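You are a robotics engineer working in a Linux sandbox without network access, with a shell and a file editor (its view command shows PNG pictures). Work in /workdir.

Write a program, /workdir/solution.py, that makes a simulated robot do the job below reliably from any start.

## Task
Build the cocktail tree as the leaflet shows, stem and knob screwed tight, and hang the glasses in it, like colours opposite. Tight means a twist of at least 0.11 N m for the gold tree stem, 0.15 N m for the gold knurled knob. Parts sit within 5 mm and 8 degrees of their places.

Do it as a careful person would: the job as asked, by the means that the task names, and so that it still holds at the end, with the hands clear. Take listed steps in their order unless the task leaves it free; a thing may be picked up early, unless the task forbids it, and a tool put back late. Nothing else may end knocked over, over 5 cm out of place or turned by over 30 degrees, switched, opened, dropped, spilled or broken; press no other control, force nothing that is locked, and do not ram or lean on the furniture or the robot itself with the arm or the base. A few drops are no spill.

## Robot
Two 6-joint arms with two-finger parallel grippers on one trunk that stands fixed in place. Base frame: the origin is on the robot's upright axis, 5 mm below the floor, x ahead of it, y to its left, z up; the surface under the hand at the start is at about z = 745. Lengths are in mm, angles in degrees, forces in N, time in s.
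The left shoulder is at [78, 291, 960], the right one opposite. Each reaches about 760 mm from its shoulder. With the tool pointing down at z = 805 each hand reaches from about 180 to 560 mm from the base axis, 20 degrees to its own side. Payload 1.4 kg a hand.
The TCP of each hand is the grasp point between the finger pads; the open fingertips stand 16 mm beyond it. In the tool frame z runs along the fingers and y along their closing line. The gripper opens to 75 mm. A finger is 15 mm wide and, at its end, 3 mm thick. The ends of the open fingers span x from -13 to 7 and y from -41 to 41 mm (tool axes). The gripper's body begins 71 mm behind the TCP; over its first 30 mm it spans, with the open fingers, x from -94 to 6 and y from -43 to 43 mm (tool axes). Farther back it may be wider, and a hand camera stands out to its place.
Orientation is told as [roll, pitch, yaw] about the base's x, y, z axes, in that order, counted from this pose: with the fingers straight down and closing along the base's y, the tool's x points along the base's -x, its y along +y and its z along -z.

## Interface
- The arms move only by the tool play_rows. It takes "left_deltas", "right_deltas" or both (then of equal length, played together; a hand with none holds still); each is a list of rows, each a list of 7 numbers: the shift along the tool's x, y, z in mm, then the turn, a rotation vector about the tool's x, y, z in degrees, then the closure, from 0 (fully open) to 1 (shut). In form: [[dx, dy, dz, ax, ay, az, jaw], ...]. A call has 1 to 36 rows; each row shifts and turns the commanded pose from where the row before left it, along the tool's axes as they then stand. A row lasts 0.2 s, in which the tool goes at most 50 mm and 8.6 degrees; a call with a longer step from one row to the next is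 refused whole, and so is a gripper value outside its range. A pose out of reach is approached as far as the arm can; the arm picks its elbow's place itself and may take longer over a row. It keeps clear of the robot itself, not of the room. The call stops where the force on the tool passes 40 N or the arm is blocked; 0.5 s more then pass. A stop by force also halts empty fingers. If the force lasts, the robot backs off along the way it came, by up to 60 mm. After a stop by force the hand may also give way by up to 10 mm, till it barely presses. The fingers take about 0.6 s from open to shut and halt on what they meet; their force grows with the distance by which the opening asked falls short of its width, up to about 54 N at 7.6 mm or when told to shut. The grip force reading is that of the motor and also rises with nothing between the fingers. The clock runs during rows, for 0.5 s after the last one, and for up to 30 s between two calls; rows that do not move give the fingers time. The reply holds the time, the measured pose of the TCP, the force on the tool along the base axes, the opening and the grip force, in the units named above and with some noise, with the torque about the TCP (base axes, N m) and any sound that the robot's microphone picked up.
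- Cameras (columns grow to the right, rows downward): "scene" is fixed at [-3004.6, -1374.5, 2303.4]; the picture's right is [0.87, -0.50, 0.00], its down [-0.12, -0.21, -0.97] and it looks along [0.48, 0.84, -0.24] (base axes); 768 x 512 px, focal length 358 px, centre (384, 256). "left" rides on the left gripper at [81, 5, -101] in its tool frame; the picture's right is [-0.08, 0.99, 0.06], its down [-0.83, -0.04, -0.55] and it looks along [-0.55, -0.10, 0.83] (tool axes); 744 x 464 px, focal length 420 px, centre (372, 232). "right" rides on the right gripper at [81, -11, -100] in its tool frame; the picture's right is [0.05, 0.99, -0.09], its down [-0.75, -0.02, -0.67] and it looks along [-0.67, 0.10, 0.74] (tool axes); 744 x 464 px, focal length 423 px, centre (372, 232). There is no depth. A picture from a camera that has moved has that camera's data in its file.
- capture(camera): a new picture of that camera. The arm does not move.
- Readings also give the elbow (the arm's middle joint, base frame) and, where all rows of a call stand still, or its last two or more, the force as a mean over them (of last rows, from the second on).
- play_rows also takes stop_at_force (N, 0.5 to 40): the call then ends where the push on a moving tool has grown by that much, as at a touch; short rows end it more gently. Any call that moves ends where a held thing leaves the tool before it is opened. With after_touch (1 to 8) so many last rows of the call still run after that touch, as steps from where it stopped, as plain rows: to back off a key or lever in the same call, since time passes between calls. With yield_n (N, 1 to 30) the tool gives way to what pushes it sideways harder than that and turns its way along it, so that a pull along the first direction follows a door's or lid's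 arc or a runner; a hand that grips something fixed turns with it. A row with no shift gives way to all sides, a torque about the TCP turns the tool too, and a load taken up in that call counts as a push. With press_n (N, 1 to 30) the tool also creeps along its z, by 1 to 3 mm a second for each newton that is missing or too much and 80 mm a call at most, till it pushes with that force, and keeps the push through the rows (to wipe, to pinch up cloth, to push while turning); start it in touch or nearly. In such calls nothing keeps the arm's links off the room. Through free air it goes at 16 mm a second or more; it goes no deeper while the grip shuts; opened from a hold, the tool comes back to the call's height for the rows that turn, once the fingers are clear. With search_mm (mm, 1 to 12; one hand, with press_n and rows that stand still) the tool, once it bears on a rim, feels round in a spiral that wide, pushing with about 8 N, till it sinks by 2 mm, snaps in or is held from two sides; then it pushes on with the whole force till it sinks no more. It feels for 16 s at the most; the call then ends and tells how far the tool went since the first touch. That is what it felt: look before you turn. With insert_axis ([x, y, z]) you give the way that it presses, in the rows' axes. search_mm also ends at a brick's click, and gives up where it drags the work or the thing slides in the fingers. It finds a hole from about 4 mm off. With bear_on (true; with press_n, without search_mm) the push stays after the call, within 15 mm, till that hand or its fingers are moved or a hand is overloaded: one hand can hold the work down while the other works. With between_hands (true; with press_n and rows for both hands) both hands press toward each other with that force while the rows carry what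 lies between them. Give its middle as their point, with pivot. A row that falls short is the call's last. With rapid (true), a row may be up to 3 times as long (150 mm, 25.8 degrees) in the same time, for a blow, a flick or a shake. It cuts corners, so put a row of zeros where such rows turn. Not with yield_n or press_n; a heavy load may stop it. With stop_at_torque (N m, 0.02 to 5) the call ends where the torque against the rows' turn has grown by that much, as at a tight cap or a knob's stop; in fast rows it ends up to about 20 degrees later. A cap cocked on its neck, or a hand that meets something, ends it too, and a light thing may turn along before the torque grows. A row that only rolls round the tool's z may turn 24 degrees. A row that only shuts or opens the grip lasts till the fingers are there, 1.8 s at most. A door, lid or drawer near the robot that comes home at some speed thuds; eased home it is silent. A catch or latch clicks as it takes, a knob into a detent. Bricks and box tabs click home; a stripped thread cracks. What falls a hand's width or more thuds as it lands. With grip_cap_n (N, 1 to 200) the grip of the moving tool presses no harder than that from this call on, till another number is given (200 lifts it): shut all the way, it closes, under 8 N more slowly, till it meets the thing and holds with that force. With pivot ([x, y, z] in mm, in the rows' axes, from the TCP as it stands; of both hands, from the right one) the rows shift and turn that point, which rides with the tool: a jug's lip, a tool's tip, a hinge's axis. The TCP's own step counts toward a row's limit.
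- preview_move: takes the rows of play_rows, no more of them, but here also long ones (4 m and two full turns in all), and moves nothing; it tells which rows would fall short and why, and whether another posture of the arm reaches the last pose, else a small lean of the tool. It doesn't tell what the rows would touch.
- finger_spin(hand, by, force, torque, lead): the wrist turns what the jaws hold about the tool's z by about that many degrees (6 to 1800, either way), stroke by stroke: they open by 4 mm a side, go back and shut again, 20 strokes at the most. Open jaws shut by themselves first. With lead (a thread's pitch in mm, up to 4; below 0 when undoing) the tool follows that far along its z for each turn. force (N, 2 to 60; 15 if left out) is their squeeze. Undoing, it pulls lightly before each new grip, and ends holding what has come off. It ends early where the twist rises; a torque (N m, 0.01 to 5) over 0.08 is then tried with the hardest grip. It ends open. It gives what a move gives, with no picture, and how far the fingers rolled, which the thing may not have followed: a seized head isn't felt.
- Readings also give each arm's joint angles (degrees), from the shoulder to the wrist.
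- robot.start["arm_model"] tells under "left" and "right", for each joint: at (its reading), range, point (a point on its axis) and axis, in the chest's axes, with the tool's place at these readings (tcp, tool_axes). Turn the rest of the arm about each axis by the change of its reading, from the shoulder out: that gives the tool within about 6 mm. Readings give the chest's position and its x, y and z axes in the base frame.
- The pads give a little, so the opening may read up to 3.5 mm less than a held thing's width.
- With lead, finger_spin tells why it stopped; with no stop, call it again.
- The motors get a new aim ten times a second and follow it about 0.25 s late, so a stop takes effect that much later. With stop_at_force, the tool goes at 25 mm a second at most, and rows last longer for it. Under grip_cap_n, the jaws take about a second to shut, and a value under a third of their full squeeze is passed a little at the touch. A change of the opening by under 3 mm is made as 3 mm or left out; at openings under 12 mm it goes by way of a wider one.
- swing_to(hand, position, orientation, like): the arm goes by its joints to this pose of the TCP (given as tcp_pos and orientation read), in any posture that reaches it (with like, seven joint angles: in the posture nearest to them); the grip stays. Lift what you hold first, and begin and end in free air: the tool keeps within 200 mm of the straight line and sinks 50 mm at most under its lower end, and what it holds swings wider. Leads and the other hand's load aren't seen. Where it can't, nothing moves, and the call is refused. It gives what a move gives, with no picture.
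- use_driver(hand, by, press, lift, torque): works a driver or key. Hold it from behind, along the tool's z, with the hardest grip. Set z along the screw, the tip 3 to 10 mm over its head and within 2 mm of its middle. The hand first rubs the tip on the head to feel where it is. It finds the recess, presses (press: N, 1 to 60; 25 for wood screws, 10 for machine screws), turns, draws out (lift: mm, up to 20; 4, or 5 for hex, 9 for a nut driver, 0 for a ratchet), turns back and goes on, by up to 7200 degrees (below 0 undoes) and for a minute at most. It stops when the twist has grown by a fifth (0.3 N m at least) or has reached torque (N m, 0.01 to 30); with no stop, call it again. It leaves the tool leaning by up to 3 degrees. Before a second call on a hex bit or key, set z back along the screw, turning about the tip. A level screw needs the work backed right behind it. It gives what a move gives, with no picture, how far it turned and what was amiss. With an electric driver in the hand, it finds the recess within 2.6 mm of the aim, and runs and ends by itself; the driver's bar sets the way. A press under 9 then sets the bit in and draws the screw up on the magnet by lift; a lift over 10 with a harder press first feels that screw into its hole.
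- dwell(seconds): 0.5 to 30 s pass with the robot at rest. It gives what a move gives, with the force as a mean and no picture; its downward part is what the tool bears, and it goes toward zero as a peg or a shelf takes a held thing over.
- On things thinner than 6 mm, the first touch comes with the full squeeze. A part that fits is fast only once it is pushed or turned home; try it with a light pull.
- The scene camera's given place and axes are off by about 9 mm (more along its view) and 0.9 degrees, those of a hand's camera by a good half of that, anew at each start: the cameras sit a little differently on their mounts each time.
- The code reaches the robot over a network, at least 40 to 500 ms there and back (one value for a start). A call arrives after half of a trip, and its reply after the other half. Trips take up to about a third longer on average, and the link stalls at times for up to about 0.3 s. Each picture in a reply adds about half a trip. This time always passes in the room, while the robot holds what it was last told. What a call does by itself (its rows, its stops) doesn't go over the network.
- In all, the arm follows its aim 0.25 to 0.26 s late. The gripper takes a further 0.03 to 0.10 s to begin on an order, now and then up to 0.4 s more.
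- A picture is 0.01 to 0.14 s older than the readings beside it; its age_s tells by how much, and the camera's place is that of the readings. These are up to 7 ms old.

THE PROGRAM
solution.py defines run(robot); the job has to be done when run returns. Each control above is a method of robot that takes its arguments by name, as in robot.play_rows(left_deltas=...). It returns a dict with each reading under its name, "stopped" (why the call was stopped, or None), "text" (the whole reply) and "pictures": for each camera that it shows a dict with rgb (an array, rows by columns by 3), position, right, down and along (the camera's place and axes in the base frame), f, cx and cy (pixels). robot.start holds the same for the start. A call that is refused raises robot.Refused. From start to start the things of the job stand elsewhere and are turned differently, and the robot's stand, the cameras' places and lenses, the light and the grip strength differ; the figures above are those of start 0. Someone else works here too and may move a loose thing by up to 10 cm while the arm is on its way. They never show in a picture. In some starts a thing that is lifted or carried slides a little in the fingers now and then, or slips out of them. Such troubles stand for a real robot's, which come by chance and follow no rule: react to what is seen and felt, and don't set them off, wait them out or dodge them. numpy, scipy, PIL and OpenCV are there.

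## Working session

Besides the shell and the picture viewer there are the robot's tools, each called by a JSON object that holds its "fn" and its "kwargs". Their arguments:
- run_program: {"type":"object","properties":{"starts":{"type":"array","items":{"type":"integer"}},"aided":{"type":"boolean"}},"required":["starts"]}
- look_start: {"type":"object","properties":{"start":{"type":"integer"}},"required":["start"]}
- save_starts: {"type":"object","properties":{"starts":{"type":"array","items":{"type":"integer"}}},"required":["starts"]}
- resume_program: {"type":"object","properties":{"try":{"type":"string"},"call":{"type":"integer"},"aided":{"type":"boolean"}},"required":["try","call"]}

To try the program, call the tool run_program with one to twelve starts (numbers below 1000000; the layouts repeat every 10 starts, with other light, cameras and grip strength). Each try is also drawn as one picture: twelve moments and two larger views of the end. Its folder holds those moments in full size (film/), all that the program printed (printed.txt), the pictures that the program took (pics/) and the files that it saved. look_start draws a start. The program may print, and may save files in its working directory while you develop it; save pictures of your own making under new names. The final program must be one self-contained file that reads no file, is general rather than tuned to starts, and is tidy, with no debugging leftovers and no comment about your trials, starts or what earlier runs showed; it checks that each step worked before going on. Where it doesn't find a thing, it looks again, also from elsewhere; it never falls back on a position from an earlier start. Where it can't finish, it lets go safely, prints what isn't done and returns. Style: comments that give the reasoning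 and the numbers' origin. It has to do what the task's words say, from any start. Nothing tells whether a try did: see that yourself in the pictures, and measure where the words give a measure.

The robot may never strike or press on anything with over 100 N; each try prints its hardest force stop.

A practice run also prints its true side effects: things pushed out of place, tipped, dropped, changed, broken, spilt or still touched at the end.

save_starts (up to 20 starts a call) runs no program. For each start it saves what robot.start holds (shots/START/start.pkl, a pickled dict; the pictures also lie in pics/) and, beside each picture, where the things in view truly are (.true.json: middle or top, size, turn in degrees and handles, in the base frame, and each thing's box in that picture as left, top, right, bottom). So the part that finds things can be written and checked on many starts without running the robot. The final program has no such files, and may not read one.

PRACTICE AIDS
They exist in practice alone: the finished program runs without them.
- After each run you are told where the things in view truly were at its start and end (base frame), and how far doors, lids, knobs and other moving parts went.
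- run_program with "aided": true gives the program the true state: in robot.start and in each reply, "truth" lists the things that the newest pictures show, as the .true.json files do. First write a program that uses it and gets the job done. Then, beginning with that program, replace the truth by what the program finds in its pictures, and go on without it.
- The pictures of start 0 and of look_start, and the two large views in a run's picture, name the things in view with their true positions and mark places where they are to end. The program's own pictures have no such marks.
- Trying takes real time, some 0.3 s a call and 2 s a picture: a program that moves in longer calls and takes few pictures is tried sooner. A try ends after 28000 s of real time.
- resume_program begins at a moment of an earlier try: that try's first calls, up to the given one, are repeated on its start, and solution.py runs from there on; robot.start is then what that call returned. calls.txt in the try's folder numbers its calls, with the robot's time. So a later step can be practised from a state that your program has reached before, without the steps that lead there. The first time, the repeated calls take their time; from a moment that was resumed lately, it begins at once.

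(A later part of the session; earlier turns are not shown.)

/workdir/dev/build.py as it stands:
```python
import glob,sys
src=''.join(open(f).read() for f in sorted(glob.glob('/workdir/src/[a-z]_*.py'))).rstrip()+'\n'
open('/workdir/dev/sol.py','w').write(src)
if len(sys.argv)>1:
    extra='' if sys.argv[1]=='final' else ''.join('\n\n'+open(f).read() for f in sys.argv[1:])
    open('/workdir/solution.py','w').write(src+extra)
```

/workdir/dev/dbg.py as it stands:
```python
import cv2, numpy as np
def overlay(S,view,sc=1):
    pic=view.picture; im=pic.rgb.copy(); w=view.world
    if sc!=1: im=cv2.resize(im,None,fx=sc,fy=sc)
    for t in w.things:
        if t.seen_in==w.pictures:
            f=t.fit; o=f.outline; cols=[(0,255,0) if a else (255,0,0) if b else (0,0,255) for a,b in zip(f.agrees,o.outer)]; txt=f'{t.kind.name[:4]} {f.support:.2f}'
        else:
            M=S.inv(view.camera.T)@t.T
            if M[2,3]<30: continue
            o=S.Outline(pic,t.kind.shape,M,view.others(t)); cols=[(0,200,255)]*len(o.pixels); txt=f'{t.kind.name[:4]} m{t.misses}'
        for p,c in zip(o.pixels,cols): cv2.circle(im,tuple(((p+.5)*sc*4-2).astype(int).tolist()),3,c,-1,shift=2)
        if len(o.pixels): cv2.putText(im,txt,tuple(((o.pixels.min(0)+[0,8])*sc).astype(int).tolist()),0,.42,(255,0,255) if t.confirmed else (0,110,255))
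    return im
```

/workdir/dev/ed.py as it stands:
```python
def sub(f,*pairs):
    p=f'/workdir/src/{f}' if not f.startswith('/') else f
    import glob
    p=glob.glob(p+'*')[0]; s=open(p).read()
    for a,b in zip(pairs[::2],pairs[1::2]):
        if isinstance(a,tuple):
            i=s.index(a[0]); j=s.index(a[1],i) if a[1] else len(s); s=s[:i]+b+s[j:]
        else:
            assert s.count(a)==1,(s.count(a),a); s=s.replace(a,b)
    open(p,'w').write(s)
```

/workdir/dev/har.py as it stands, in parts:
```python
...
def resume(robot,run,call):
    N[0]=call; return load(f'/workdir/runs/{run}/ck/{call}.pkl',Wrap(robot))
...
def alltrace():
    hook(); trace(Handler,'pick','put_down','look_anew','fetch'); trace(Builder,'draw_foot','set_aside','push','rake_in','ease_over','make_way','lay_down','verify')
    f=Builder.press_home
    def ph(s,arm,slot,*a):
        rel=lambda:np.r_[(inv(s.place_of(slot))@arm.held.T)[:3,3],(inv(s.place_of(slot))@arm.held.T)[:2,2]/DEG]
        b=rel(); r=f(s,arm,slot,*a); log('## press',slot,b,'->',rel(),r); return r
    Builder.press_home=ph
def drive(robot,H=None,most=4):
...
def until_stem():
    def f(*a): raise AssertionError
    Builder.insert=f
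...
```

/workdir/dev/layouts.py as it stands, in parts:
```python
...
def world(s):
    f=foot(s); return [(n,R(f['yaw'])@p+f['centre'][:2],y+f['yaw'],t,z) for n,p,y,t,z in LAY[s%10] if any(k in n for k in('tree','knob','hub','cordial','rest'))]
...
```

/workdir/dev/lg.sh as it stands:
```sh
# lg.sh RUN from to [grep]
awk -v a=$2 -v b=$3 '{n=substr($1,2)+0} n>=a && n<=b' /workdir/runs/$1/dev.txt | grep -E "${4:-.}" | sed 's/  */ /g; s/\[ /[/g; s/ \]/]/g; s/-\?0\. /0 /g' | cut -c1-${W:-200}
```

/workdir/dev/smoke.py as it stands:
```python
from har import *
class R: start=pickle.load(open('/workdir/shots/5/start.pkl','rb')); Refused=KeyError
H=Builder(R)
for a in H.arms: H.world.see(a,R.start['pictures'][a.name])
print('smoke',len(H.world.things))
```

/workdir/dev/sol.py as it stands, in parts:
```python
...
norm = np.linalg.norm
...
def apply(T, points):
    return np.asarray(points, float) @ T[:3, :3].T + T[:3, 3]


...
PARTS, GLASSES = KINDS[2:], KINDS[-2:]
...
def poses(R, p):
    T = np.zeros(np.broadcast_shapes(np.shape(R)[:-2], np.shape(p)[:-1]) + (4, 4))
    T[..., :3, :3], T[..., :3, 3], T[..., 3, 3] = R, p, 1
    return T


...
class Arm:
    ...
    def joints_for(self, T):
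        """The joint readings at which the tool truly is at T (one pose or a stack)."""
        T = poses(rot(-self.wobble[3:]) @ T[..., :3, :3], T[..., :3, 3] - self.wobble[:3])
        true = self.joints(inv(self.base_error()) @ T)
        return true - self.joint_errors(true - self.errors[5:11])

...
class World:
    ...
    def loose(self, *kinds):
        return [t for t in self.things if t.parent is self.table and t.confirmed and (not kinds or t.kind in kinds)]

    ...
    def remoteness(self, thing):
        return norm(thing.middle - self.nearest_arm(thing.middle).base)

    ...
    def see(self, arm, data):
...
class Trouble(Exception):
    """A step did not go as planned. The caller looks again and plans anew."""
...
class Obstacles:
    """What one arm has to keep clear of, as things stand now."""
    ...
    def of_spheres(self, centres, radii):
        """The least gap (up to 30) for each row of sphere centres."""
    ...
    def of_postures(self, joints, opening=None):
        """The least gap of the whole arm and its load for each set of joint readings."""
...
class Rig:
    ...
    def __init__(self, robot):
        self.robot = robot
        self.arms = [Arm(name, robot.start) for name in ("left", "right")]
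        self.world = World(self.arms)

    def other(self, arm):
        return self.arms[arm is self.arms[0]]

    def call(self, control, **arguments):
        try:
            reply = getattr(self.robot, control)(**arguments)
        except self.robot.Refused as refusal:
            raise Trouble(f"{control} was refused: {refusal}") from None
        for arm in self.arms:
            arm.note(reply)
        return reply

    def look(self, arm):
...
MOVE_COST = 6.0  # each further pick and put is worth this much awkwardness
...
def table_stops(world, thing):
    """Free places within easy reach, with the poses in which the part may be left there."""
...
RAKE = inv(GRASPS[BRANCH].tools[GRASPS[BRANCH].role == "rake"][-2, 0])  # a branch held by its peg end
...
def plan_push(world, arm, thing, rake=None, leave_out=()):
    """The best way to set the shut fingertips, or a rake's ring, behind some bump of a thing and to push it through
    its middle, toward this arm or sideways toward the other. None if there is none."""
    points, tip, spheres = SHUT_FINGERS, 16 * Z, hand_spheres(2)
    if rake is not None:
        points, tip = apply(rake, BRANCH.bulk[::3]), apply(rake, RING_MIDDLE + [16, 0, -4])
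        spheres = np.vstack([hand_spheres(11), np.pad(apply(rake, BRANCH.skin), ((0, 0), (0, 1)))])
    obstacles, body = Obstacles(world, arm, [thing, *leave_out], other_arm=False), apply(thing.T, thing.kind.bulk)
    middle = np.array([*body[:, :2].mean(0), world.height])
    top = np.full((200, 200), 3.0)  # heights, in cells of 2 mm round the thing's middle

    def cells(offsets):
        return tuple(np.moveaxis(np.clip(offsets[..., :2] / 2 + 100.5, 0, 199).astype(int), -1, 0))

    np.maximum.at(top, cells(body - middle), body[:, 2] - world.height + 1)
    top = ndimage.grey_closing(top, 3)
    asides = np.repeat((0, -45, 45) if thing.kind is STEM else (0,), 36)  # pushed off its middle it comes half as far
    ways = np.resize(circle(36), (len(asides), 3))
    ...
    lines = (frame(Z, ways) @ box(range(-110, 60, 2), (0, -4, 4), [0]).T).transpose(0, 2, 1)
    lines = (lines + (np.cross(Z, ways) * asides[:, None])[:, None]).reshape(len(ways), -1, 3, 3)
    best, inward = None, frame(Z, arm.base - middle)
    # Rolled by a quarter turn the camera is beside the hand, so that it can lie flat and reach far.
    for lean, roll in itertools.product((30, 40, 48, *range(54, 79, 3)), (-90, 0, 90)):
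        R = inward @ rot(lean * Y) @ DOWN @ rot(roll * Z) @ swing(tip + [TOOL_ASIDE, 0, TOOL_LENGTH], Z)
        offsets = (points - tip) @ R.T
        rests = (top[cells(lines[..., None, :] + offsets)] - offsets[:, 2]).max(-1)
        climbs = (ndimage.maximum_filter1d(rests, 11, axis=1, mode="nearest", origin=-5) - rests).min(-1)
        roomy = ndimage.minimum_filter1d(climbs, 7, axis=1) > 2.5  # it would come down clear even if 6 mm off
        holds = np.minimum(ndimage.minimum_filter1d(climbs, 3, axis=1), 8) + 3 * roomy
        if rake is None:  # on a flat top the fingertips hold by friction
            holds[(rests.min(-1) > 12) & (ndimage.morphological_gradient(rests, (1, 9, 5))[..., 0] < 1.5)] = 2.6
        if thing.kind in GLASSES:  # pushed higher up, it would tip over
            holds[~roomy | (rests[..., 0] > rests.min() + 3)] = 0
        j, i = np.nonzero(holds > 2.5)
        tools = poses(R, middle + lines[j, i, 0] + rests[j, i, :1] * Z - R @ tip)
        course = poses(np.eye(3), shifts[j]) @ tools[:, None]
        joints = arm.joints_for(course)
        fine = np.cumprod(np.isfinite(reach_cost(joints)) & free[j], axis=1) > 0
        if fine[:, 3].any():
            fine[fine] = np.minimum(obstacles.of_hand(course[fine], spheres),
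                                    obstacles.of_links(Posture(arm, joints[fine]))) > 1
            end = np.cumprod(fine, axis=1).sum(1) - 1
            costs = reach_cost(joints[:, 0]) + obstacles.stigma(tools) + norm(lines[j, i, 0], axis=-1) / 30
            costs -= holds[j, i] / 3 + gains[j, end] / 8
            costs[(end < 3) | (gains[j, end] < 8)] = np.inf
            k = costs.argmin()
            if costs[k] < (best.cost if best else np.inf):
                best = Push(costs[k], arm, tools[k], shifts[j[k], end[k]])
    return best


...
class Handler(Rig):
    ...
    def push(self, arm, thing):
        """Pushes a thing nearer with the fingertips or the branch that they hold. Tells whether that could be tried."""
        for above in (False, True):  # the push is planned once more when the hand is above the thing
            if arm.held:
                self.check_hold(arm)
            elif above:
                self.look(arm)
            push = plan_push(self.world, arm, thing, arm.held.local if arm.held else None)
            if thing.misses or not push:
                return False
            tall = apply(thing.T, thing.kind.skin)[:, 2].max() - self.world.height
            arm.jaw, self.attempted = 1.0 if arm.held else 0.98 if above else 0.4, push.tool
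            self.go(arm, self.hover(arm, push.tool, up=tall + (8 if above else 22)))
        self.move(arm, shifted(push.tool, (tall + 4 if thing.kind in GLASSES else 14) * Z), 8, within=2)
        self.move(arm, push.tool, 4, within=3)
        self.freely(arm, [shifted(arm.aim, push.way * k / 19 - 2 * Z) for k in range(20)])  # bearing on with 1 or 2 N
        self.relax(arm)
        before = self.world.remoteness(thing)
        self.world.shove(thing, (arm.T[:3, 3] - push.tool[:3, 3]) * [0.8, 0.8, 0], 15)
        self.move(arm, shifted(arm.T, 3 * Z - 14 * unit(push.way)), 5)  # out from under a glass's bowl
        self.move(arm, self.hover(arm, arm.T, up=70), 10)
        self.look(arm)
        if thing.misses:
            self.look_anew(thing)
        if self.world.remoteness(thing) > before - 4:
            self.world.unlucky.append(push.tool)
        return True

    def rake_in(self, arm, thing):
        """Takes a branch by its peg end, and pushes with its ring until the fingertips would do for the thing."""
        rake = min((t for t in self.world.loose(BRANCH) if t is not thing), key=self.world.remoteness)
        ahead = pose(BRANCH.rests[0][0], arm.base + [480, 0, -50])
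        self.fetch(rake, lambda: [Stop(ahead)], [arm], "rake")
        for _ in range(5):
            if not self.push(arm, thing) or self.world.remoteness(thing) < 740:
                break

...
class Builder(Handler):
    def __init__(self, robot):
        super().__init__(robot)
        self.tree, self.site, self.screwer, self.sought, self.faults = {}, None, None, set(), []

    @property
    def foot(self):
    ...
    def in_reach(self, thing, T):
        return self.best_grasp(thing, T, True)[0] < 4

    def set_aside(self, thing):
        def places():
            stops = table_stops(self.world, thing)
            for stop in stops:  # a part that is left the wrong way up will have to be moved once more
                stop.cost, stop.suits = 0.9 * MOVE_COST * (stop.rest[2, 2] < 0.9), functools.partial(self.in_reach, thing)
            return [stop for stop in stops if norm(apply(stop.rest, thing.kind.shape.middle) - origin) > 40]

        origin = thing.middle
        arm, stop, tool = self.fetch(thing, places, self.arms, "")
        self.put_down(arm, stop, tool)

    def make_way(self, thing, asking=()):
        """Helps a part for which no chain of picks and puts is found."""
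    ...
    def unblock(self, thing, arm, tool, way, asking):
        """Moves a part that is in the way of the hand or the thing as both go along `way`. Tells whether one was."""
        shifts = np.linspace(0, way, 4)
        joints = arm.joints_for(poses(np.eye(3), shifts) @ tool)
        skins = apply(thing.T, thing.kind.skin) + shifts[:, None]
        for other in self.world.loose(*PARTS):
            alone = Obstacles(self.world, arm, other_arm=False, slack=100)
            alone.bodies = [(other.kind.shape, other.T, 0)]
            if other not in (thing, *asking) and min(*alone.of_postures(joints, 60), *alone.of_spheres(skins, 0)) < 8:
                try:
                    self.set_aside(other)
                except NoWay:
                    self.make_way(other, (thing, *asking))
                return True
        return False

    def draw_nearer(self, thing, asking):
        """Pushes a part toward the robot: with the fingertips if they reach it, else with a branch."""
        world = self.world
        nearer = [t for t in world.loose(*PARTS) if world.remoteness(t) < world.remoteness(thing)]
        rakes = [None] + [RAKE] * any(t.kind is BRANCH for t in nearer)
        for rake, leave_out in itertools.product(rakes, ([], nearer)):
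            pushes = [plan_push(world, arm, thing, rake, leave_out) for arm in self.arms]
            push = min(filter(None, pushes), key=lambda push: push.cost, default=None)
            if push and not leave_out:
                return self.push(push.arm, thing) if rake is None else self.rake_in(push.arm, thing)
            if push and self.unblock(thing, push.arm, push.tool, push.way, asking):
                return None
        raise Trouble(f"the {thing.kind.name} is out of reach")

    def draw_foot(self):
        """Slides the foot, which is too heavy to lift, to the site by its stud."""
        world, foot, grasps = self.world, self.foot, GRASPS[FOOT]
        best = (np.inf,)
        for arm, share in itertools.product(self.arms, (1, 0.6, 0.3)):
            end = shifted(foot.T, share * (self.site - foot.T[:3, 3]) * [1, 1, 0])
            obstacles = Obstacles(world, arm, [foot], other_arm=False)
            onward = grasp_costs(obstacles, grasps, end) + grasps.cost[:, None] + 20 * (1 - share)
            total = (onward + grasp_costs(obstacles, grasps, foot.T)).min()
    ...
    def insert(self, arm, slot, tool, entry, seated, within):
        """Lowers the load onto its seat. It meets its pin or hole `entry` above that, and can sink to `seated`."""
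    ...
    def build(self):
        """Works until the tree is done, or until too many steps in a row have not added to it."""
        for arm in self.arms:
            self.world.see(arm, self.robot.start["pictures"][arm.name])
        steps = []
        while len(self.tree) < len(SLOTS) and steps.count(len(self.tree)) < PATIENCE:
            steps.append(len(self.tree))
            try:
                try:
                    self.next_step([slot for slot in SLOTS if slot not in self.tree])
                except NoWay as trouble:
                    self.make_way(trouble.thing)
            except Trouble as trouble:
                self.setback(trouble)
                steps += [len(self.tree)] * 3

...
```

{"fn": "run_program", "kwargs": {"starts": [38,0,5,16,21,24,30,40,49], "aided": true}}

```text
start 38: the program ran to its end; ended at 2249 s after 1225 calls; force stops 0; side effects: none; picture: runs/029_start38/film.png
truly, at the start (base frame, mm): marble tree foot middle [664.0, 77.0, 770.0], turned -79.0 degrees; walnut hub middle [857.0, -114.0, 762.0], turned 60.0 degrees; gold tree branch middle [618.0, 423.0, 770.0], turned -150.0 degrees; purple cordial glass middle [693.0, -124.0, 786.0], turned -10.0 degrees; gold tree branch middle [766.0, 276.0, 754.0], turned 100.0 degrees; pink cordial glass middle [507.0, -111.0, 786.0], turned 68.0 degrees; gold tree branch middle [486.0, 217.0, 754.0], turned -88.0 degrees; purple cordial glass middle [834.0, -11.0, 786.0], turned 65.0 degrees; gold tree branch middle [659.0, 272.0, 770.0], turned 162.0 degrees; pink cordial glass middle [678.0, -272.0, 786.0], turned 55.0 degrees; gold tree stem middle [901.0, -301.0, 768.0], turned 142.0 degrees; gold knurled knob middle [488.0, 91.0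, 761.0], turned -97.0 degrees; beech branch rest middle [624.0, 393.0, 761.0], turned -67.0 degrees
truly, at the end (base frame, mm): marble tree foot middle [468.0, 193.0, 770.0], turned -20.0 degrees; walnut hub middle [837.0, -174.0, 762.0], turned 82.0 degrees; purple cordial glass middle [502.0, -295.0, 786.0], turned -88.0 degrees; pink cordial glass middle [441.0, -55.0, 786.0], turned 138.0 degrees; gold tree branch middle [523.0, -416.0, 754.0], turned 0.0 degrees; purple cordial glass middle [834.0, -11.0, 786.0], turned 65.0 degrees; pink cordial glass middle [678.0, -272.0, 786.0], turned 56.0 degrees; gold tree stem middle [901.0, -301.0, 768.0], turned 142.0 degrees
Not done: 1 x stem not in the tree.
Not done: 1 x hub not in the tree.
Not done: 1 x knob not in the tree.
Not done: 4 x branch not in the tree.
Not done: 4 x glass not in the tree.
[1225] END 0 pics 313 cpu 645

start 0: the program ran to its end; ended at 1117 s after 784 calls; force stops 0; side effects: none; picture: runs/029_start0/film.png
truly, at the start (base frame, mm): marble tree foot middle [541.0, 213.0, 765.0], turned -94.0 degrees; walnut hub middle [379.0, 172.0, 758.0], turned -78.0 degrees; purple cordial glass middle [571.0, -64.0, 782.0], turned -68.0 degrees; gold tree branch middle [525.0, 436.0, 766.0], turned -171.0 degrees; pink cordial glass middle [635.0, -7.0, 782.0], turned -173.0 degrees; gold tree branch middle [363.0, 284.0, 750.0], turned 171.0 degrees; purple cordial glass middle [714.0, -88.0, 782.0], turned -73.0 degrees; gold tree branch middle [537.0, 348.0, 766.0], turned 8.0 degrees; pink cordial glass middle [668.0, -230.0, 782.0], turned -35.0 degrees; gold tree stem middle [549.0, 58.0, 764.0], turned 25.0 degrees; gold knurled knob middle [288.0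, 84.0, 756.0], turned 24.0 degrees; beech branch rest middle [491.0, 441.0, 757.0], turned -82.0 degrees
truly, at the end (base frame, mm): marble tree foot middle [456.0, 161.0, 765.0], turned -103.0 degrees; walnut hub middle [456.0, 162.0, 908.0], turned -65.0 degrees; gold tree branch middle [485.0, 99.0, 917.0], turned -65.0 degrees; purple cordial glass middle [546.0, 205.0, 942.0], turned -99.0 degrees; gold tree branch middle [393.0, 132.0, 917.0], turned -155.0 degrees; pink cordial glass middle [413.0, 254.0, 941.0], turned 166.0 degrees; gold tree branch middle [519.0, 191.0, 917.0], turned 25.0 degrees; purple cordial glass middle [364.0, 118.0, 942.0], turned 32.0 degrees; gold tree branch middle [426.0, 225.0, 917.0], turned 115.0 degrees; pink cordial glass middle [498.0, 71.0, 942.0], turned -15.0 degrees; gold tree stem middle [456.0, 161.0, 853.0], turned 178.0 degrees; gold knurled knob middle [456.0, 161.0, 944.0], turned 19.0 degrees; beech branch rest middle [490.0, 442.0, 757.0], turned -83.0 degrees
531 Setback: the right arm was stopped on its way: stopped in row 4 (right hand): the held thing left the tool; the commanded pose is now the measured one.
The tree is built and the glasses hang in it.
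[784] END 11 pics 169 cpu 76

start 5: the program ran to its end; ended at 1432 s after 921 calls; force stops 0; side effects: none; picture: runs/029_start5/film.png
truly, at the start (base frame, mm): marble tree foot middle [560.0, 167.0, 760.0], turned 57.0 degrees; gold tree branch middle [436.0, 346.0, 744.0], turned -79.0 degrees; purple cordial glass middle [474.0, -169.0, 776.0], turned 148.0 degrees; gold tree branch middle [577.0, 593.0, 744.0], turned -2.0 degrees; gold tree branch middle [733.0, 369.0, 744.0], turned 22.0 degrees; purple cordial glass middle [519.0, -43.0, 776.0], turned -118.0 degrees; pink cordial glass middle [739.0, -332.0, 776.0], turned 149.0 degrees; gold tree stem middle [450.0, -300.0, 758.0], turned 144.0 degrees; gold knurled knob middle [744.0, 22.0, 751.0], turned -180.0 degrees; wooden muddler middle [511.0, -695.0, 802.0], turned -75.0 degrees; beech branch rest middle [573.0, 416.0, 751.0], turned -103.0 degrees
truly, at the end (base frame, mm): walnut hub middle [443.0, 184.0, 902.0], turned -150.0 degrees; purple cordial glass middle [493.0, 97.0, 936.0], turned -144.0 degrees; gold tree branch middle [409.0, 245.0, 911.0], turned 120.0 degrees; pink cordial glass middle [529.0, 234.0, 936.0], turned 178.0 degrees; gold tree branch middle [503.0, 219.0, 911.0], turned 30.0 degrees; purple cordial glass middle [393.0, 272.0, 936.0], turned -19.0 degrees; gold tree stem middle [443.0, 184.0, 847.0], turned -75.0 degrees; gold knurled knob middle [443.0, 184.0, 938.0], turned 80.0 degrees
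461 Setback: the left arm was stopped on its way: stopped in row 5 (left hand): the held thing left the tool; the commanded pose is now the measured one.
The tree is built and the glasses hang in it.
[921] END 11 pics 193 cpu 157

start 16: the program ran to its end; ended at 1076 s after 669 calls; force stops 0; side effects: none; picture: runs/029_start16/film.png
truly, at the start (base frame, mm): marble tree foot middle [522.0, 175.0, 752.0], turned -70.0 degrees; walnut hub middle [350.0, -42.0, 745.0], turned -5.0 degrees; gold tree branch middle [394.0, 494.0, 751.0], turned -81.0 degrees; purple cordial glass middle [434.0, -203.0, 769.0], turned -23.0 degrees; gold tree branch middle [524.0, 629.0, 737.0], turned -135.0 degrees; pink cordial glass middle [644.0, -41.0, 769.0], turned -58.0 degrees; gold tree branch middle [596.0, 381.0, 737.0], turned 129.0 degrees; purple cordial glass middle [540.0, -29.0, 769.0], turned 163.0 degrees; gold tree branch middle [281.0, 397.0, 737.0], turned 180.0 degrees; pink cordial glass middle [526.0, -215.0, 769.0], turned -35.0 degrees; gold tree stem middle [330.0, 184.0, 751.0], turned 118.0 degrees; gold knurled knob middle [326.0, 53.0, 743.0], turned -67.0 degrees; beech branch rest middle [440.0, 437.0, 744.0], turned -105.0 degrees
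truly, at the end (base frame, mm): marble tree foot middle [453.0, 214.0, 752.0], turned -71.0 degrees; walnut hub middle [454.0, 214.0, 895.0], turned 32.0 degrees; gold tree branch middle [512.0, 251.0, 903.0], turned 32.0 degrees; purple cordial glass middle [539.0, 268.0, 928.0], turned 78.0 degrees; gold tree branch middle [395.0, 177.0, 903.0], turned -148.0 degrees; pink cordial glass middle [399.0, 299.0, 928.0], turned -14.0 degrees; gold tree branch middle [416.0, 272.0, 903.0], turned 122.0 degrees; purple cordial glass middle [369.0, 161.0, 928.0], turned 90.0 degrees; gold tree branch middle [491.0, 155.0, 903.0], turned -58.0 degrees; pink cordial glass middle [508.0, 130.0, 928.0], turned 59.0 degrees; gold tree stem middle [453.0, 214.0, 840.0], turned 72.0 degrees; gold knurled knob middle [453.0, 214.0, 930.0], turned -133.0 degrees; beech branch rest middle [440.0, 437.0, 744.0], turned -105.0 degrees
473 Setback: the fingers did not close properly on the branch.
The tree is built and the glasses hang in it.
[669] END 11 pics 138 cpu 67

start 21: the program ran to its end; ended at 1386 s after 958 calls; force stops 0; side effects: none; picture: runs/029_start21/film.png
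truly, at the start (base frame, mm): marble tree foot middle [740.0, -55.0, 768.0], turned -83.0 degrees; walnut hub middle [618.0, -444.0, 760.0], turned 64.0 degrees; gold tree branch middle [528.0, 41.0, 752.0], turned -166.0 degrees; purple cordial glass middle [768.0, -280.0, 784.0], turned -115.0 degrees; gold tree branch middle [582.0, 209.0, 752.0], turned -103.0 degrees; pink cordial glass middle [749.0, -385.0, 784.0], turned 10.0 degrees; gold tree branch middle [760.0, 210.0, 766.0], turned -104.0 degrees; purple cordial glass middle [745.0, -516.0, 784.0], turned 93.0 degrees; gold tree branch middle [714.0, 324.0, 759.0], turned -38.0 degrees; pink cordial glass middle [522.0, -123.0, 784.0], turned 165.0 degrees; gold tree stem middle [581.0, -94.0, 766.0], turned 99.0 degrees; gold knurled knob middle [562.0, -299.0, 759.0], turned 28.0 degrees
truly, at the end (base frame, mm): marble tree foot middle [459.0, -192.0, 768.0], turned -64.0 degrees; walnut hub middle [459.0, -192.0, 911.0], turned 63.0 degrees; gold tree branch middle [397.0, -161.0, 919.0], turned 153.0 degrees; purple cordial glass middle [547.0, -239.0, 944.0], turned 175.0 degrees; gold tree branch middle [427.0, -254.0, 919.0], turned -117.0 degrees; pink cordial glass middle [412.0, -282.0, 944.0], turned -19.0 degrees; gold tree branch middle [491.0, -131.0, 919.0], turned 63.0 degrees; purple cordial glass middle [369.0, -147.0, 944.0], turned 170.0 degrees; gold tree branch middle [521.0, -224.0, 919.0], turned -27.0 degrees; pink cordial glass middle [504.0, -104.0, 944.0], turned -100.0 degrees; gold tree stem middle [459.0, -192.0, 856.0], turned 128.0 degrees; gold knurled knob middle [459.0, -192.0, 946.0], turned 125.0 degrees
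221 Setback: the fingers did not close properly on the branch.
224 Setback: the branch cannot be taken as planned.
The tree is built and the glasses hang in it.
[958] END 11 pics 198 cpu 92

start 24: the program ran to its end; ended at 1023 s after 661 calls; force stops 0; side effects: none; picture: runs/029_start24/film.png
truly, at the start (base frame, mm): marble tree foot middle [456.0, 9.0, 760.0], turned -112.0 degrees; walnut hub middle [313.0, -142.0, 752.0], turned -167.0 degrees; gold tree branch middle [439.0, 434.0, 761.0], turned -71.0 degrees; purple cordial glass middle [572.0, -298.0, 776.0], turned -51.0 degrees; gold tree branch middle [482.0, 338.0, 760.0], turned -12.0 degrees; pink cordial glass middle [551.0, -201.0, 776.0], turned 7.0 degrees; gold tree branch middle [311.0, 189.0, 744.0], turned 74.0 degrees; purple cordial glass middle [221.0, -314.0, 776.0], turned 84.0 degrees; gold tree branch middle [482.0, 276.0, 756.0], turned -176.0 degrees; pink cordial glass middle [365.0, -426.0, 776.0], turned 95.0 degrees; gold tree stem middle [594.0, 123.0, 758.0], turned 94.0 degrees; gold knurled knob middle [457.0, -119.0, 751.0], turned -38.0 degrees; beech branch rest middle [443.0, 312.0, 751.0], turned -102.0 degrees
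truly, at the end (base frame, mm): marble tree foot middle [364.0, 32.0, 760.0], turned -127.0 degrees; walnut hub middle [363.0, 32.0, 903.0], turned 94.0 degrees; gold tree branch middle [433.0, 37.0, 911.0], turned 4.0 degrees; purple cordial glass middle [264.0, 25.0, 936.0], turned 3.0 degrees; gold tree branch middle [294.0, 28.0, 911.0], turned -176.0 degrees; pink cordial glass middle [356.0, 132.0, 936.0], turned 140.0 degrees; gold tree branch middle [368.0, -37.0, 911.0], turned -86.0 degrees; purple cordial glass middle [463.0, 39.0, 936.0], turned -3.0 degrees; gold tree branch middle [359.0, 102.0, 911.0], turned 94.0 degrees; pink cordial glass middle [370.0, -67.0, 936.0], turned 98.0 degrees; gold tree stem middle [364.0, 32.0, 848.0], turned 114.0 degrees; gold knurled knob middle [364.0, 32.0, 938.0], turned 62.0 degrees; beech branch rest middle [443.0, 313.0, 751.0], turned -102.0 degrees
The tree is built and the glasses hang in it.
[661] END 11 pics 132 cpu 61

start 30: the program ran to its end; ended at 1147 s after 803 calls; force stops 0; side effects: none; picture: runs/029_start30/film.png
truly, at the start (base frame, mm): marble tree foot middle [593.0, 165.0, 764.0], turned -94.0 degrees; walnut hub middle [432.0, 124.0, 756.0], turned -78.0 degrees; gold tree branch middle [624.0, 555.0, 748.0], turned -54.0 degrees; purple cordial glass middle [623.0, -112.0, 780.0], turned -68.0 degrees; gold tree branch middle [577.0, 388.0, 764.0], turned -171.0 degrees; pink cordial glass middle [687.0, -55.0, 780.0], turned -173.0 degrees; gold tree branch middle [415.0, 236.0, 748.0], turned 171.0 degrees; purple cordial glass middle [766.0, -136.0, 780.0], turned -73.0 degrees; gold tree branch middle [589.0, 300.0, 764.0], turned 8.0 degrees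; pink cordial glass middle [720.0, -278.0, 780.0], turned -35.0 degrees; gold tree stem middle [601.0, 10.0, 762.0], turned 25.0 degrees; gold knurled knob middle [340.0, 36.0, 755.0], turned 24.0 degrees; beech branch rest middle [543.0, 393.0, 755.0], turned -82.0 degrees
truly, at the end (base frame, mm): marble tree foot middle [435.0, 173.0, 764.0], turned -105.0 degrees; walnut hub middle [435.0, 174.0, 906.0], turned -63.0 degrees; gold tree branch middle [497.0, 205.0, 915.0], turned 27.0 degrees; purple cordial glass middle [481.0, 84.0, 940.0], turned -65.0 degrees; gold tree branch middle [373.0, 142.0, 915.0], turned -153.0 degrees; pink cordial glass middle [345.0, 128.0, 940.0], turned -98.0 degrees; gold tree branch middle [467.0, 112.0, 915.0], turned -63.0 degrees; purple cordial glass middle [390.0, 263.0, 940.0], turned -55.0 degrees; gold tree branch middle [403.0, 235.0, 915.0], turned 117.0 degrees; pink cordial glass middle [524.0, 219.0, 940.0], turned 8.0 degrees; gold tree stem middle [435.0, 173.0, 851.0], turned 46.0 degrees; gold knurled knob middle [435.0, 173.0, 942.0], turned -138.0 degrees; beech branch rest middle [543.0, 393.0, 755.0], turned -82.0 degrees
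The tree is built and the glasses hang in it.
[803] END 11 pics 170 cpu 67

start 40: the program ran to its end; ended at 1121 s after 783 calls; force stops 0; side effects: none; picture: runs/029_start40/film.png
truly, at the start (base frame, mm): marble tree foot middle [493.0, 161.0, 757.0], turned -94.0 degrees; walnut hub middle [332.0, 119.0, 749.0], turned -78.0 degrees; gold tree branch middle [524.0, 551.0, 741.0], turned -54.0 degrees; purple cordial glass middle [523.0, -116.0, 773.0], turned -68.0 degrees; gold tree branch middle [477.0, 384.0, 758.0], turned -171.0 degrees; pink cordial glass middle [587.0, -59.0, 773.0], turned -173.0 degrees; gold tree branch middle [315.0, 232.0, 741.0], turned 171.0 degrees; purple cordial glass middle [666.0, -140.0, 773.0], turned -73.0 degrees; gold tree branch middle [489.0, 295.0, 757.0], turned 8.0 degrees; pink cordial glass middle [620.0, -282.0, 773.0], turned -35.0 degrees; gold tree stem middle [501.0, 6.0, 755.0], turned 25.0 degrees; gold knurled knob middle [241.0, 31.0, 748.0], turned 24.0 degrees; beech branch rest middle [443.0, 389.0, 748.0], turned -82.0 degrees
truly, at the end (base frame, mm): marble tree foot middle [419.0, 123.0, 757.0], turned -111.0 degrees; walnut hub middle [418.0, 124.0, 899.0], turned 96.0 degrees; gold tree branch middle [349.0, 116.0, 908.0], turned -174.0 degrees; purple cordial glass middle [519.0, 134.0, 933.0], turned -62.0 degrees; gold tree branch middle [426.0, 54.0, 908.0], turned -84.0 degrees; pink cordial glass middle [408.0, 225.0, 933.0], turned 179.0 degrees; gold tree branch middle [488.0, 131.0, 908.0], turned 6.0 degrees; purple cordial glass middle [319.0, 114.0, 933.0], turned 22.0 degrees; gold tree branch middle [411.0, 193.0, 908.0], turned 96.0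 degrees; pink cordial glass middle [430.0, 24.0, 933.0], turned -78.0 degrees; gold tree stem middle [419.0, 123.0, 844.0], turned -170.0 degrees; gold knurled knob middle [419.0, 123.0, 935.0], turned 24.0 degrees; beech branch rest middle [443.0, 390.0, 748.0], turned -82.0 degrees
The tree is built and the glasses hang in it.
[783] END 11 pics 162 cpu 63

start 49: the program ran to its end; ended at 1195 s after 766 calls; force stops 0; side effects: none; picture: runs/029_start49/film.png
truly, at the start (base frame, mm): marble tree foot middle [610.0, -102.0, 765.0], turned -89.0 degrees; walnut hub middle [406.0, -299.0, 757.0], turned 132.0 degrees; gold tree branch middle [472.0, 306.0, 749.0], turned -168.0 degrees; purple cordial glass middle [695.0, -279.0, 781.0], turned -3.0 degrees; gold tree branch middle [481.0, 158.0, 763.0], turned 28.0 degrees; pink cordial glass middle [393.0, -410.0, 781.0], turned -112.0 degrees; gold tree branch middle [408.0, -129.0, 749.0], turned -36.0 degrees; purple cordial glass middle [606.0, -269.0, 781.0], turned 83.0 degrees; gold tree branch middle [667.0, 104.0, 749.0], turned 47.0 degrees; pink cordial glass middle [461.0, -473.0, 781.0], turned -94.0 degrees; gold tree stem middle [537.0, -379.0, 763.0], turned -94.0 degrees; gold knurled knob middle [410.0, -39.0, 756.0], turned -11.0 degrees; beech branch rest middle [561.0, 155.0, 756.0], turned -117.0 degrees
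truly, at the end (base frame, mm): marble tree foot middle [453.0, -164.0, 765.0], turned -87.0 degrees; walnut hub middle [454.0, -164.0, 907.0], turned 155.0 degrees; gold tree branch middle [483.0, -101.0, 916.0], turned 65.0 degrees; purple cordial glass middle [412.0, -255.0, 941.0], turned -76.0 degrees; gold tree branch middle [425.0, -227.0, 916.0], turned -115.0 degrees; pink cordial glass middle [546.0, -207.0, 941.0], turned -81.0 degrees; gold tree branch middle [517.0, -193.0, 916.0], turned -25.0 degrees; purple cordial glass middle [496.0, -72.0, 941.0], turned -31.0 degrees; gold tree branch middle [391.0, -135.0, 916.0], turned 155.0 degrees; pink cordial glass middle [363.0, -121.0, 941.0], turned -3.0 degrees; gold tree stem middle [453.0, -164.0, 852.0], turned -102.0 degrees; gold knurled knob middle [453.0, -164.0, 943.0], turned -148.0 degrees
The tree is built and the glasses hang in it.
[766] END 11 pics 153 cpu 75
```

```bash
cd /workdir/dev; W=100 bash lg.sh 029_start38 150 520 '>> (set_aside|rake_in|push|draw_foot|lay_down)|##'; python3 pu.py 029.38 30
```

```text
[158 276] >> set_aside hub[859.3 -122.1 763.1]
[160 281] >> set_aside pink glass[480.9 -239.9 787.2]
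[178 315] >> set_aside hub[859.1 -122.1 764.1]
[180 319] >> set_aside purple glass[693.6 -130.8 788.3]
[196 352] >> set_aside hub[859.7 -122.1 762.5]
[198 356] >> rake_in right hub[859.7 -122.1 762.4]
[223 408] >> push right hub[859.3 -122.3 761.9]
[238 435] >> push right hub[853.6 -173.7 762.2]
[250 454] >> push right hub[848.3 -188. 762.2]
[261 479] >> push right hub[846.6 -210.4 762.1]
[277 508] >> push right hub[847.2 -163.5 762.1]
[288 527] >> set_aside branch[821. -123.2 842.7]
[296 540] >> set_aside hub[839.6 -180.8 762.1]
[298 544] >> set_aside pink glass[500.9 -299.9 786.4]
[314 575] >> set_aside hub[839.1 -181.4 761.9]
[316 580] >> set_aside purple glass[479.2 -159.5 786.8]
[334 612] >> set_aside hub[839.2 -181.5 762.]
[336 616] >> set_aside purple glass[498.9 -300.1 786.2]
[352 646] >> set_aside hub[839.2 -181.5 762.]
[354 649] >> set_aside purple glass[480.4 -180.3 786.2]
[375 687] >> set_aside hub[839.1 -181.5 762.]
[377 691] >> set_aside purple glass[501.6 -300.7 786.3]
[394 721] >> set_aside hub[839.1 -181.5 762.]
[396 725] >> set_aside purple glass[480.3 -180.3 786.2]
[412 756] >> set_aside hub[839. -181.5 762.]
[414 760] >> set_aside purple glass[501.1 -300 786.3]
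[434 793] >> set_aside hub[838.9 -181.5 762.]
[436 797] >> set_aside purple glass[481.7 -179.3 786.2]
[453 827] >> set_aside hub[838.9 -181.4 761.9]
[455 830] >> set_aside purple glass[499.7 -300.9 786.2]
[473 861] >> set_aside hub[838.8 -181.4 761.9]
[475 867] >> set_aside purple glass[481.1 -179.8 786.2]
[494 905] >> set_aside hub[838.7 -181.5 761.9]
[496 910] >> set_aside purple glass[500.5 -300.4 786.3]
[512 940] >> set_aside hub[838.7 -181.5 762.]
[514 945] >> set_aside purple glass[480.6 -179.4 786.2]
115 pic 27 l bran 711 ax [-0.   0.2  1. ] tip [16. 13. 21.] -> [-28. -46.  22.] x [ 0.2 -1.  -0.1] gap 0.5 moved [-44. -54.]
234 pic 56 r hub 819 ax [-0.  0.  1.] tip [ 8. 38. 26.] -> [-25. -11.  26.] x [ 0.  1. -0.] gap -1.8 moved [-16. -49.]
246 pic 59 r hub 803 ax [-0. -0.  1.] tip [16. 39. 30.] -> [-3. 20. 26.] x [ 0.  1. -0.] gap 6.0 moved [ -7. -13.]
257 pic 62 r hub 796 ax [-0. -0.  1.] tip [24. 37. 38.] -> [ 3. 18. 26.] x [ 0. -1. -0.] gap -0.7 moved [ -5. -22.]
273 pic 65 r hub 791 ax [-0. -0.  1.] tip [ 15. -34.  44.] -> [-31.  30.  31.] x [ 0.  1. -0.] gap 0.3 moved [ 6. 47.]
284 pic 68 r hub 799 ax [-0. -0.  1.] tip [28. 28. 29.] -> [-6. 15. 27.] x [ 0.  1. -0.] gap 3.8 moved [-10. -16.]
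```

```bash
cd /workdir/dev; cat > e1.py <<'E'
from ed import *
sub('h_', ('        climbs = (ndimage','        if rake is None:  # on a flat'), '''        ahead = np.lib.stride_tricks.sliding_window_view(np.pad(rests, ((0, 0), (0, 10), (0, 0)), "edge"), 11, axis=1)
        climbs, bumps = (ahead.max(-1) - rests).min(-1), (ahead > rests[..., None] + 2.5).argmax(-1)
        roomy = ndimage.minimum_filter1d(climbs, 7, axis=1) > 2.5  # it would come down clear even if 6 mm off
        holds = np.minimum(ndimage.minimum_filter1d(climbs, 3, axis=1), 8) + 3 * roomy
        follows = np.interp(np.ptp(bumps, axis=-1), (2, 5), (1, 0.35))  # a face that is met at a slant slides by
''', '''            costs -= holds[j, i] / 3 + gains[j, end] / 8
''','''            costs -= holds[j, i] / 4 + follows[j, i] * gains[j, end] / 8
''')
sub('i_', ('        for _ in range(5):\n            if not self.push', None), '''        before = np.inf
        while 740 < self.world.remoteness(thing) < before - 12:
            before = self.world.remoteness(thing)
            self.push(arm, thing)
''','''that they hold. Tells whether that could be tried."""''','''that they hold."""''',
'''            if thing.misses or not push:
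                return False
''','''            if thing.misses or not push:
                raise Trouble(f"the {thing.kind.name} cannot be pushed as planned")
''','''            self.world.unlucky.append(push.tool)
        return True
''','''            self.world.unlucky.append(push.tool)
''')
sub('j_', '''= {}, None, None, set(), []
''','''= {}, None, None, set(), []
        self.lanes = []  # (part, arm, joints, points): what a hand and a part that is hard to get at need kept free
''',
('    def set_aside(self, thing):','        origin = thing.middle'), '''    def lane_gap(self, lane, thing, T):
        _, arm, joints, points = lane
        alone = Obstacles(self.world, arm, other_arm=False, slack=100)
        alone.bodies = [(thing.kind.shape, T, 0)]
        return min(*alone.of_postures(joints, 60), *alone.of_spheres(points, 0))

    def set_aside(self, thing, lanes=()):
        def suits(T):
            return all(self.lane_gap(lane, thing, T) > 14 for lane in lanes) and self.in_reach(thing, T)

        def places():
            stops = table_stops(self.world, thing)
            for stop in stops:  # a part that is left the wrong way up will have to be moved once more
                stop.cost, stop.suits = 0.9 * MOVE_COST * (stop.rest[2, 2] < 0.9), suits
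            return [stop for stop in stops if norm(apply(stop.rest, thing.kind.shape.middle) - origin) > 40]

''',
('        joints = arm.joints_for(poses(np.eye(3), shifts) @ tool)','                except NoWay:\n                    self.make_way(other'), '''        joints = arm.joints_for(poses(np.eye(3), shifts) @ tool)
        self.lanes.append((thing, arm, joints, apply(thing.T, thing.kind.skin) + shifts[:, None]))
        for other in self.world.loose(*PARTS):
            if other not in (thing, *asking) and self.lane_gap(self.lanes[-1], other, other.T) < 8:
                try:
                    self.set_aside(other, [lane for lane in self.lanes[-3:] if lane[0] is thing])
''',
('        rakes = [None] +','    def draw_foot'), '''        rakes = [None] + [RAKE] * any(t.kind is BRANCH for t in nearer)
        options = []
        for arm, rake, leave_out in itertools.product(self.arms, rakes, ([], nearer)):
            push = plan_push(world, arm, thing, rake, leave_out)
            if push:
                options.append((push.cost + 5 * (rake is not None) + 2.5 * bool(leave_out), push, rake, leave_out))
        for _, push, rake, leave_out in sorted(options, key=lambda option: option[0]):
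            if not leave_out:
                return self.push(push.arm, thing) if rake is None else self.rake_in(push.arm, thing)
            if self.unblock(thing, push.arm, push.tool, push.way, asking):
                return None
        raise Trouble(f"the {thing.kind.name} is out of reach")

''')
sub('h_','''    top = np.full((200, 200), 3.0)''','''    if norm((body - arm.base)[:, :2], axis=1).min() > 780 + tip[2]:
        return None
    top = np.full((200, 200), 3.0)''')
E
python3 e1.py; python3 build.py; python3 smoke.py; cat fk.sh; sed -n 1,200p fake.py | grep -n "push" 
```

```text
smoke 3
cd /workdir/dev; export OPENBLAS_NUM_THREADS=1; python3 build.py; echo ${@:-0 30 40 1 21 2 12 3 33 4 24 34 5 15 6 16 26 7 37 8 9 49} | xargs -n 1 -P 2 timeout 500 python3 fake.py 2>&1 | sed 's| draw_nearer,plan_hook||g' | cut -c1-${C:-270}
53:    tag('set_aside','>'); tag('push',lambda s,a,t:f'{a.name[0]}{"RAKE" if a.held else "PUSH"}-{t.kind.name[:2]}{s.world.remoteness(t):.0f}'); tag('lay_down','LAY'); tag('draw_foot',lambda s:f'DRAG{norm((s.site-s.foot.middle)[:2]):.0f}')
```

```bash
cd /workdir/dev; ls ../runs/029_start38/ck | sort -n | head -14 | tr '\n' ' '; cat >> har.py <<'E'
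def limit(n):
    ns=Builder.next_step
    def step(s,*a):
        assert N[0]<n; return ns(s,*a)
    Builder.next_step=step
E
cat > ../solution.py <<'E'
import sys; sys.path.insert(0,'/workdir/dev')
from har import *
alltrace()
def run(robot):
    H=resume(robot,'029_start38',158); H.lanes=[]; until_stem(); limit(800); drive(robot,H,most=6)
E
```

```text
0.pkl 33.pkl 48.pkl 68.pkl 89.pkl 106.pkl 119.pkl 138.pkl 158.pkl 178.pkl 196.pkl 288.pkl 296.pkl 314.pkl 
```

{"fn": "resume_program", "kwargs": {"try": "029_start38", "call": 158, "aided": true}}

```text
start 38: the program ran to its end; ended at 277 s after 0 calls; force stops 0; side effects: none; picture: runs/030_start38/film.png
truly, at the start (base frame, mm): marble tree foot middle [664.0, 77.0, 770.0], turned -79.0 degrees; walnut hub middle [857.0, -114.0, 762.0], turned 60.0 degrees; gold tree branch middle [618.0, 423.0, 770.0], turned -150.0 degrees; purple cordial glass middle [693.0, -124.0, 786.0], turned -10.0 degrees; gold tree branch middle [766.0, 276.0, 754.0], turned 100.0 degrees; pink cordial glass middle [507.0, -111.0, 786.0], turned 68.0 degrees; gold tree branch middle [486.0, 217.0, 754.0], turned -88.0 degrees; purple cordial glass middle [834.0, -11.0, 786.0], turned 65.0 degrees; gold tree branch middle [659.0, 272.0, 770.0], turned 162.0 degrees; pink cordial glass middle [678.0, -272.0, 786.0], turned 55.0 degrees; gold tree stem middle [901.0, -301.0, 768.0], turned 142.0 degrees; gold knurled knob middle [488.0, 91.0, 761.0], turned -97.0 degrees; beech branch rest middle [624.0, 393.0, 761.0], turned -67.0 degrees
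truly, at the end (base frame, mm): marble tree foot middle [468.0, 193.0, 770.0], turned -20.0 degrees; walnut hub middle [857.0, -114.0, 762.0], turned 60.0 degrees; gold tree branch middle [618.0, 423.0, 770.0], turned -150.0 degrees; purple cordial glass middle [693.0, -124.0, 786.0], turned -10.0 degrees; gold tree branch middle [497.0, 444.0, 754.0], turned -60.0 degrees; pink cordial glass middle [482.0, -233.0, 786.0], turned 63.0 degrees; gold tree branch middle [416.0, 463.0, 754.0], turned 121.0 degrees; purple cordial glass middle [834.0, -11.0, 786.0], turned 65.0 degrees; pink cordial glass middle [678.0, -272.0, 786.0], turned 55.0 degrees; gold tree stem middle [901.0, -301.0, 768.0], turned 142.0 degrees; gold knurled knob middle [376.0, 582.0, 772.0], turned 149.0 degrees
[158]  last):
  File "/workdir/dev/har.py", line 85, in drive
    try: H.build(); H.finish()
         ~~~~~~~^^
  File "/workdir/dev/sol.py", line 2470, in build
    self.world.see(arm, self.robot.start["pictures"][arm.name])
                        ~~~~~~~~~~~~~~~~~~~~~~~~~~~~^^^^^^^^^^
KeyError: 'left'

[158] END 0 pics 37 cpu 1
```

```bash
cd /workdir/dev; cat > e1.py <<'E'
from ed import *
sub('j_','''        for arm in self.arms:
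            self.world.see(arm, self.robot.start["pictures"][arm.name])
        steps = []
''','''        steps = []
''')
sub('g_','''        self.world = World(self.arms)
''','''        self.world = World(self.arms)
        for arm in self.arms:
            self.world.see(arm, robot.start["pictures"][arm.name])
''')
E
python3 e1.py; python3 build.py; python3 smoke.py; grep -n "see\|Builder(" fake.py smoke.py | head
```

```text
smoke 5
fake.py:15:    for t in w.things: t.local=M@t.local; t.seen_from=[X*0,X*100]; t.misses=0
fake.py:34:    for t in w.things: t.seen_in=w.pictures; t.seen_from.append(arm.camera.T[:3,3])
fake.py:52:    World.see=lambda *a:None; FR.start={'pictures':{'left':0,'right':0}}
smoke.py:3:H=Builder(R)
smoke.py:4:for a in H.arms: H.world.see(a,R.start['pictures'][a.name])
```

{"fn": "resume_program", "kwargs": {"try": "029_start38", "call": 158, "aided": true}}

```text
start 38: the program ran to its end; ended at 1511 s after 608 calls; force stops 0; side effects: none; picture: runs/031_start38/film.png
truly, at the start (base frame, mm): marble tree foot middle [664.0, 77.0, 770.0], turned -79.0 degrees; walnut hub middle [857.0, -114.0, 762.0], turned 60.0 degrees; gold tree branch middle [618.0, 423.0, 770.0], turned -150.0 degrees; purple cordial glass middle [693.0, -124.0, 786.0], turned -10.0 degrees; gold tree branch middle [766.0, 276.0, 754.0], turned 100.0 degrees; pink cordial glass middle [507.0, -111.0, 786.0], turned 68.0 degrees; gold tree branch middle [486.0, 217.0, 754.0], turned -88.0 degrees; purple cordial glass middle [834.0, -11.0, 786.0], turned 65.0 degrees; gold tree branch middle [659.0, 272.0, 770.0], turned 162.0 degrees; pink cordial glass middle [678.0, -272.0, 786.0], turned 55.0 degrees; gold tree stem middle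 [901.0, -301.0, 768.0], turned 142.0 degrees; gold knurled knob middle [488.0, 91.0, 761.0], turned -97.0 degrees; beech branch rest middle [624.0, 393.0, 761.0], turned -67.0 degrees
truly, at the end (base frame, mm): marble tree foot middle [468.0, 193.0, 770.0], turned -20.0 degrees; walnut hub middle [637.0, -154.0, 762.0], turned 94.0 degrees; gold tree branch middle [618.0, 423.0, 770.0], turned -150.0 degrees; purple cordial glass middle [524.0, -416.0, 786.0], turned -17.0 degrees; gold tree branch middle [468.0, -133.0, 754.0], turned 61.0 degrees; pink cordial glass middle [486.0, -294.0, 786.0], turned 155.0 degrees; gold tree branch middle [563.0, -51.0, 754.0], turned 1.0 degrees; purple cordial glass middle [692.0, 87.0, 786.0], turned 56.0 degrees; gold tree branch middle [498.0, 562.0, 754.0], turned -90.0 degrees; pink cordial glass middle [642.0, 48.0, 786.0], turned 68.0 degrees; gold tree stem middle [931.0, -233.0, 767.0], turned 20.0 degrees; gold knurled knob middle [376.0, 582.0, 772.0], turned 149.0 degrees
659 Setback: the stem cannot be pushed as planned.
761 Setback: the stem is out of reach.
762 Setback: the stem is out of reach.
763 Setback: the stem is out of reach.
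764 Setback: the stem is out of reach.
765 Setback: the stem is out of reach.
[766] END 0 pics 185 cpu 356
```

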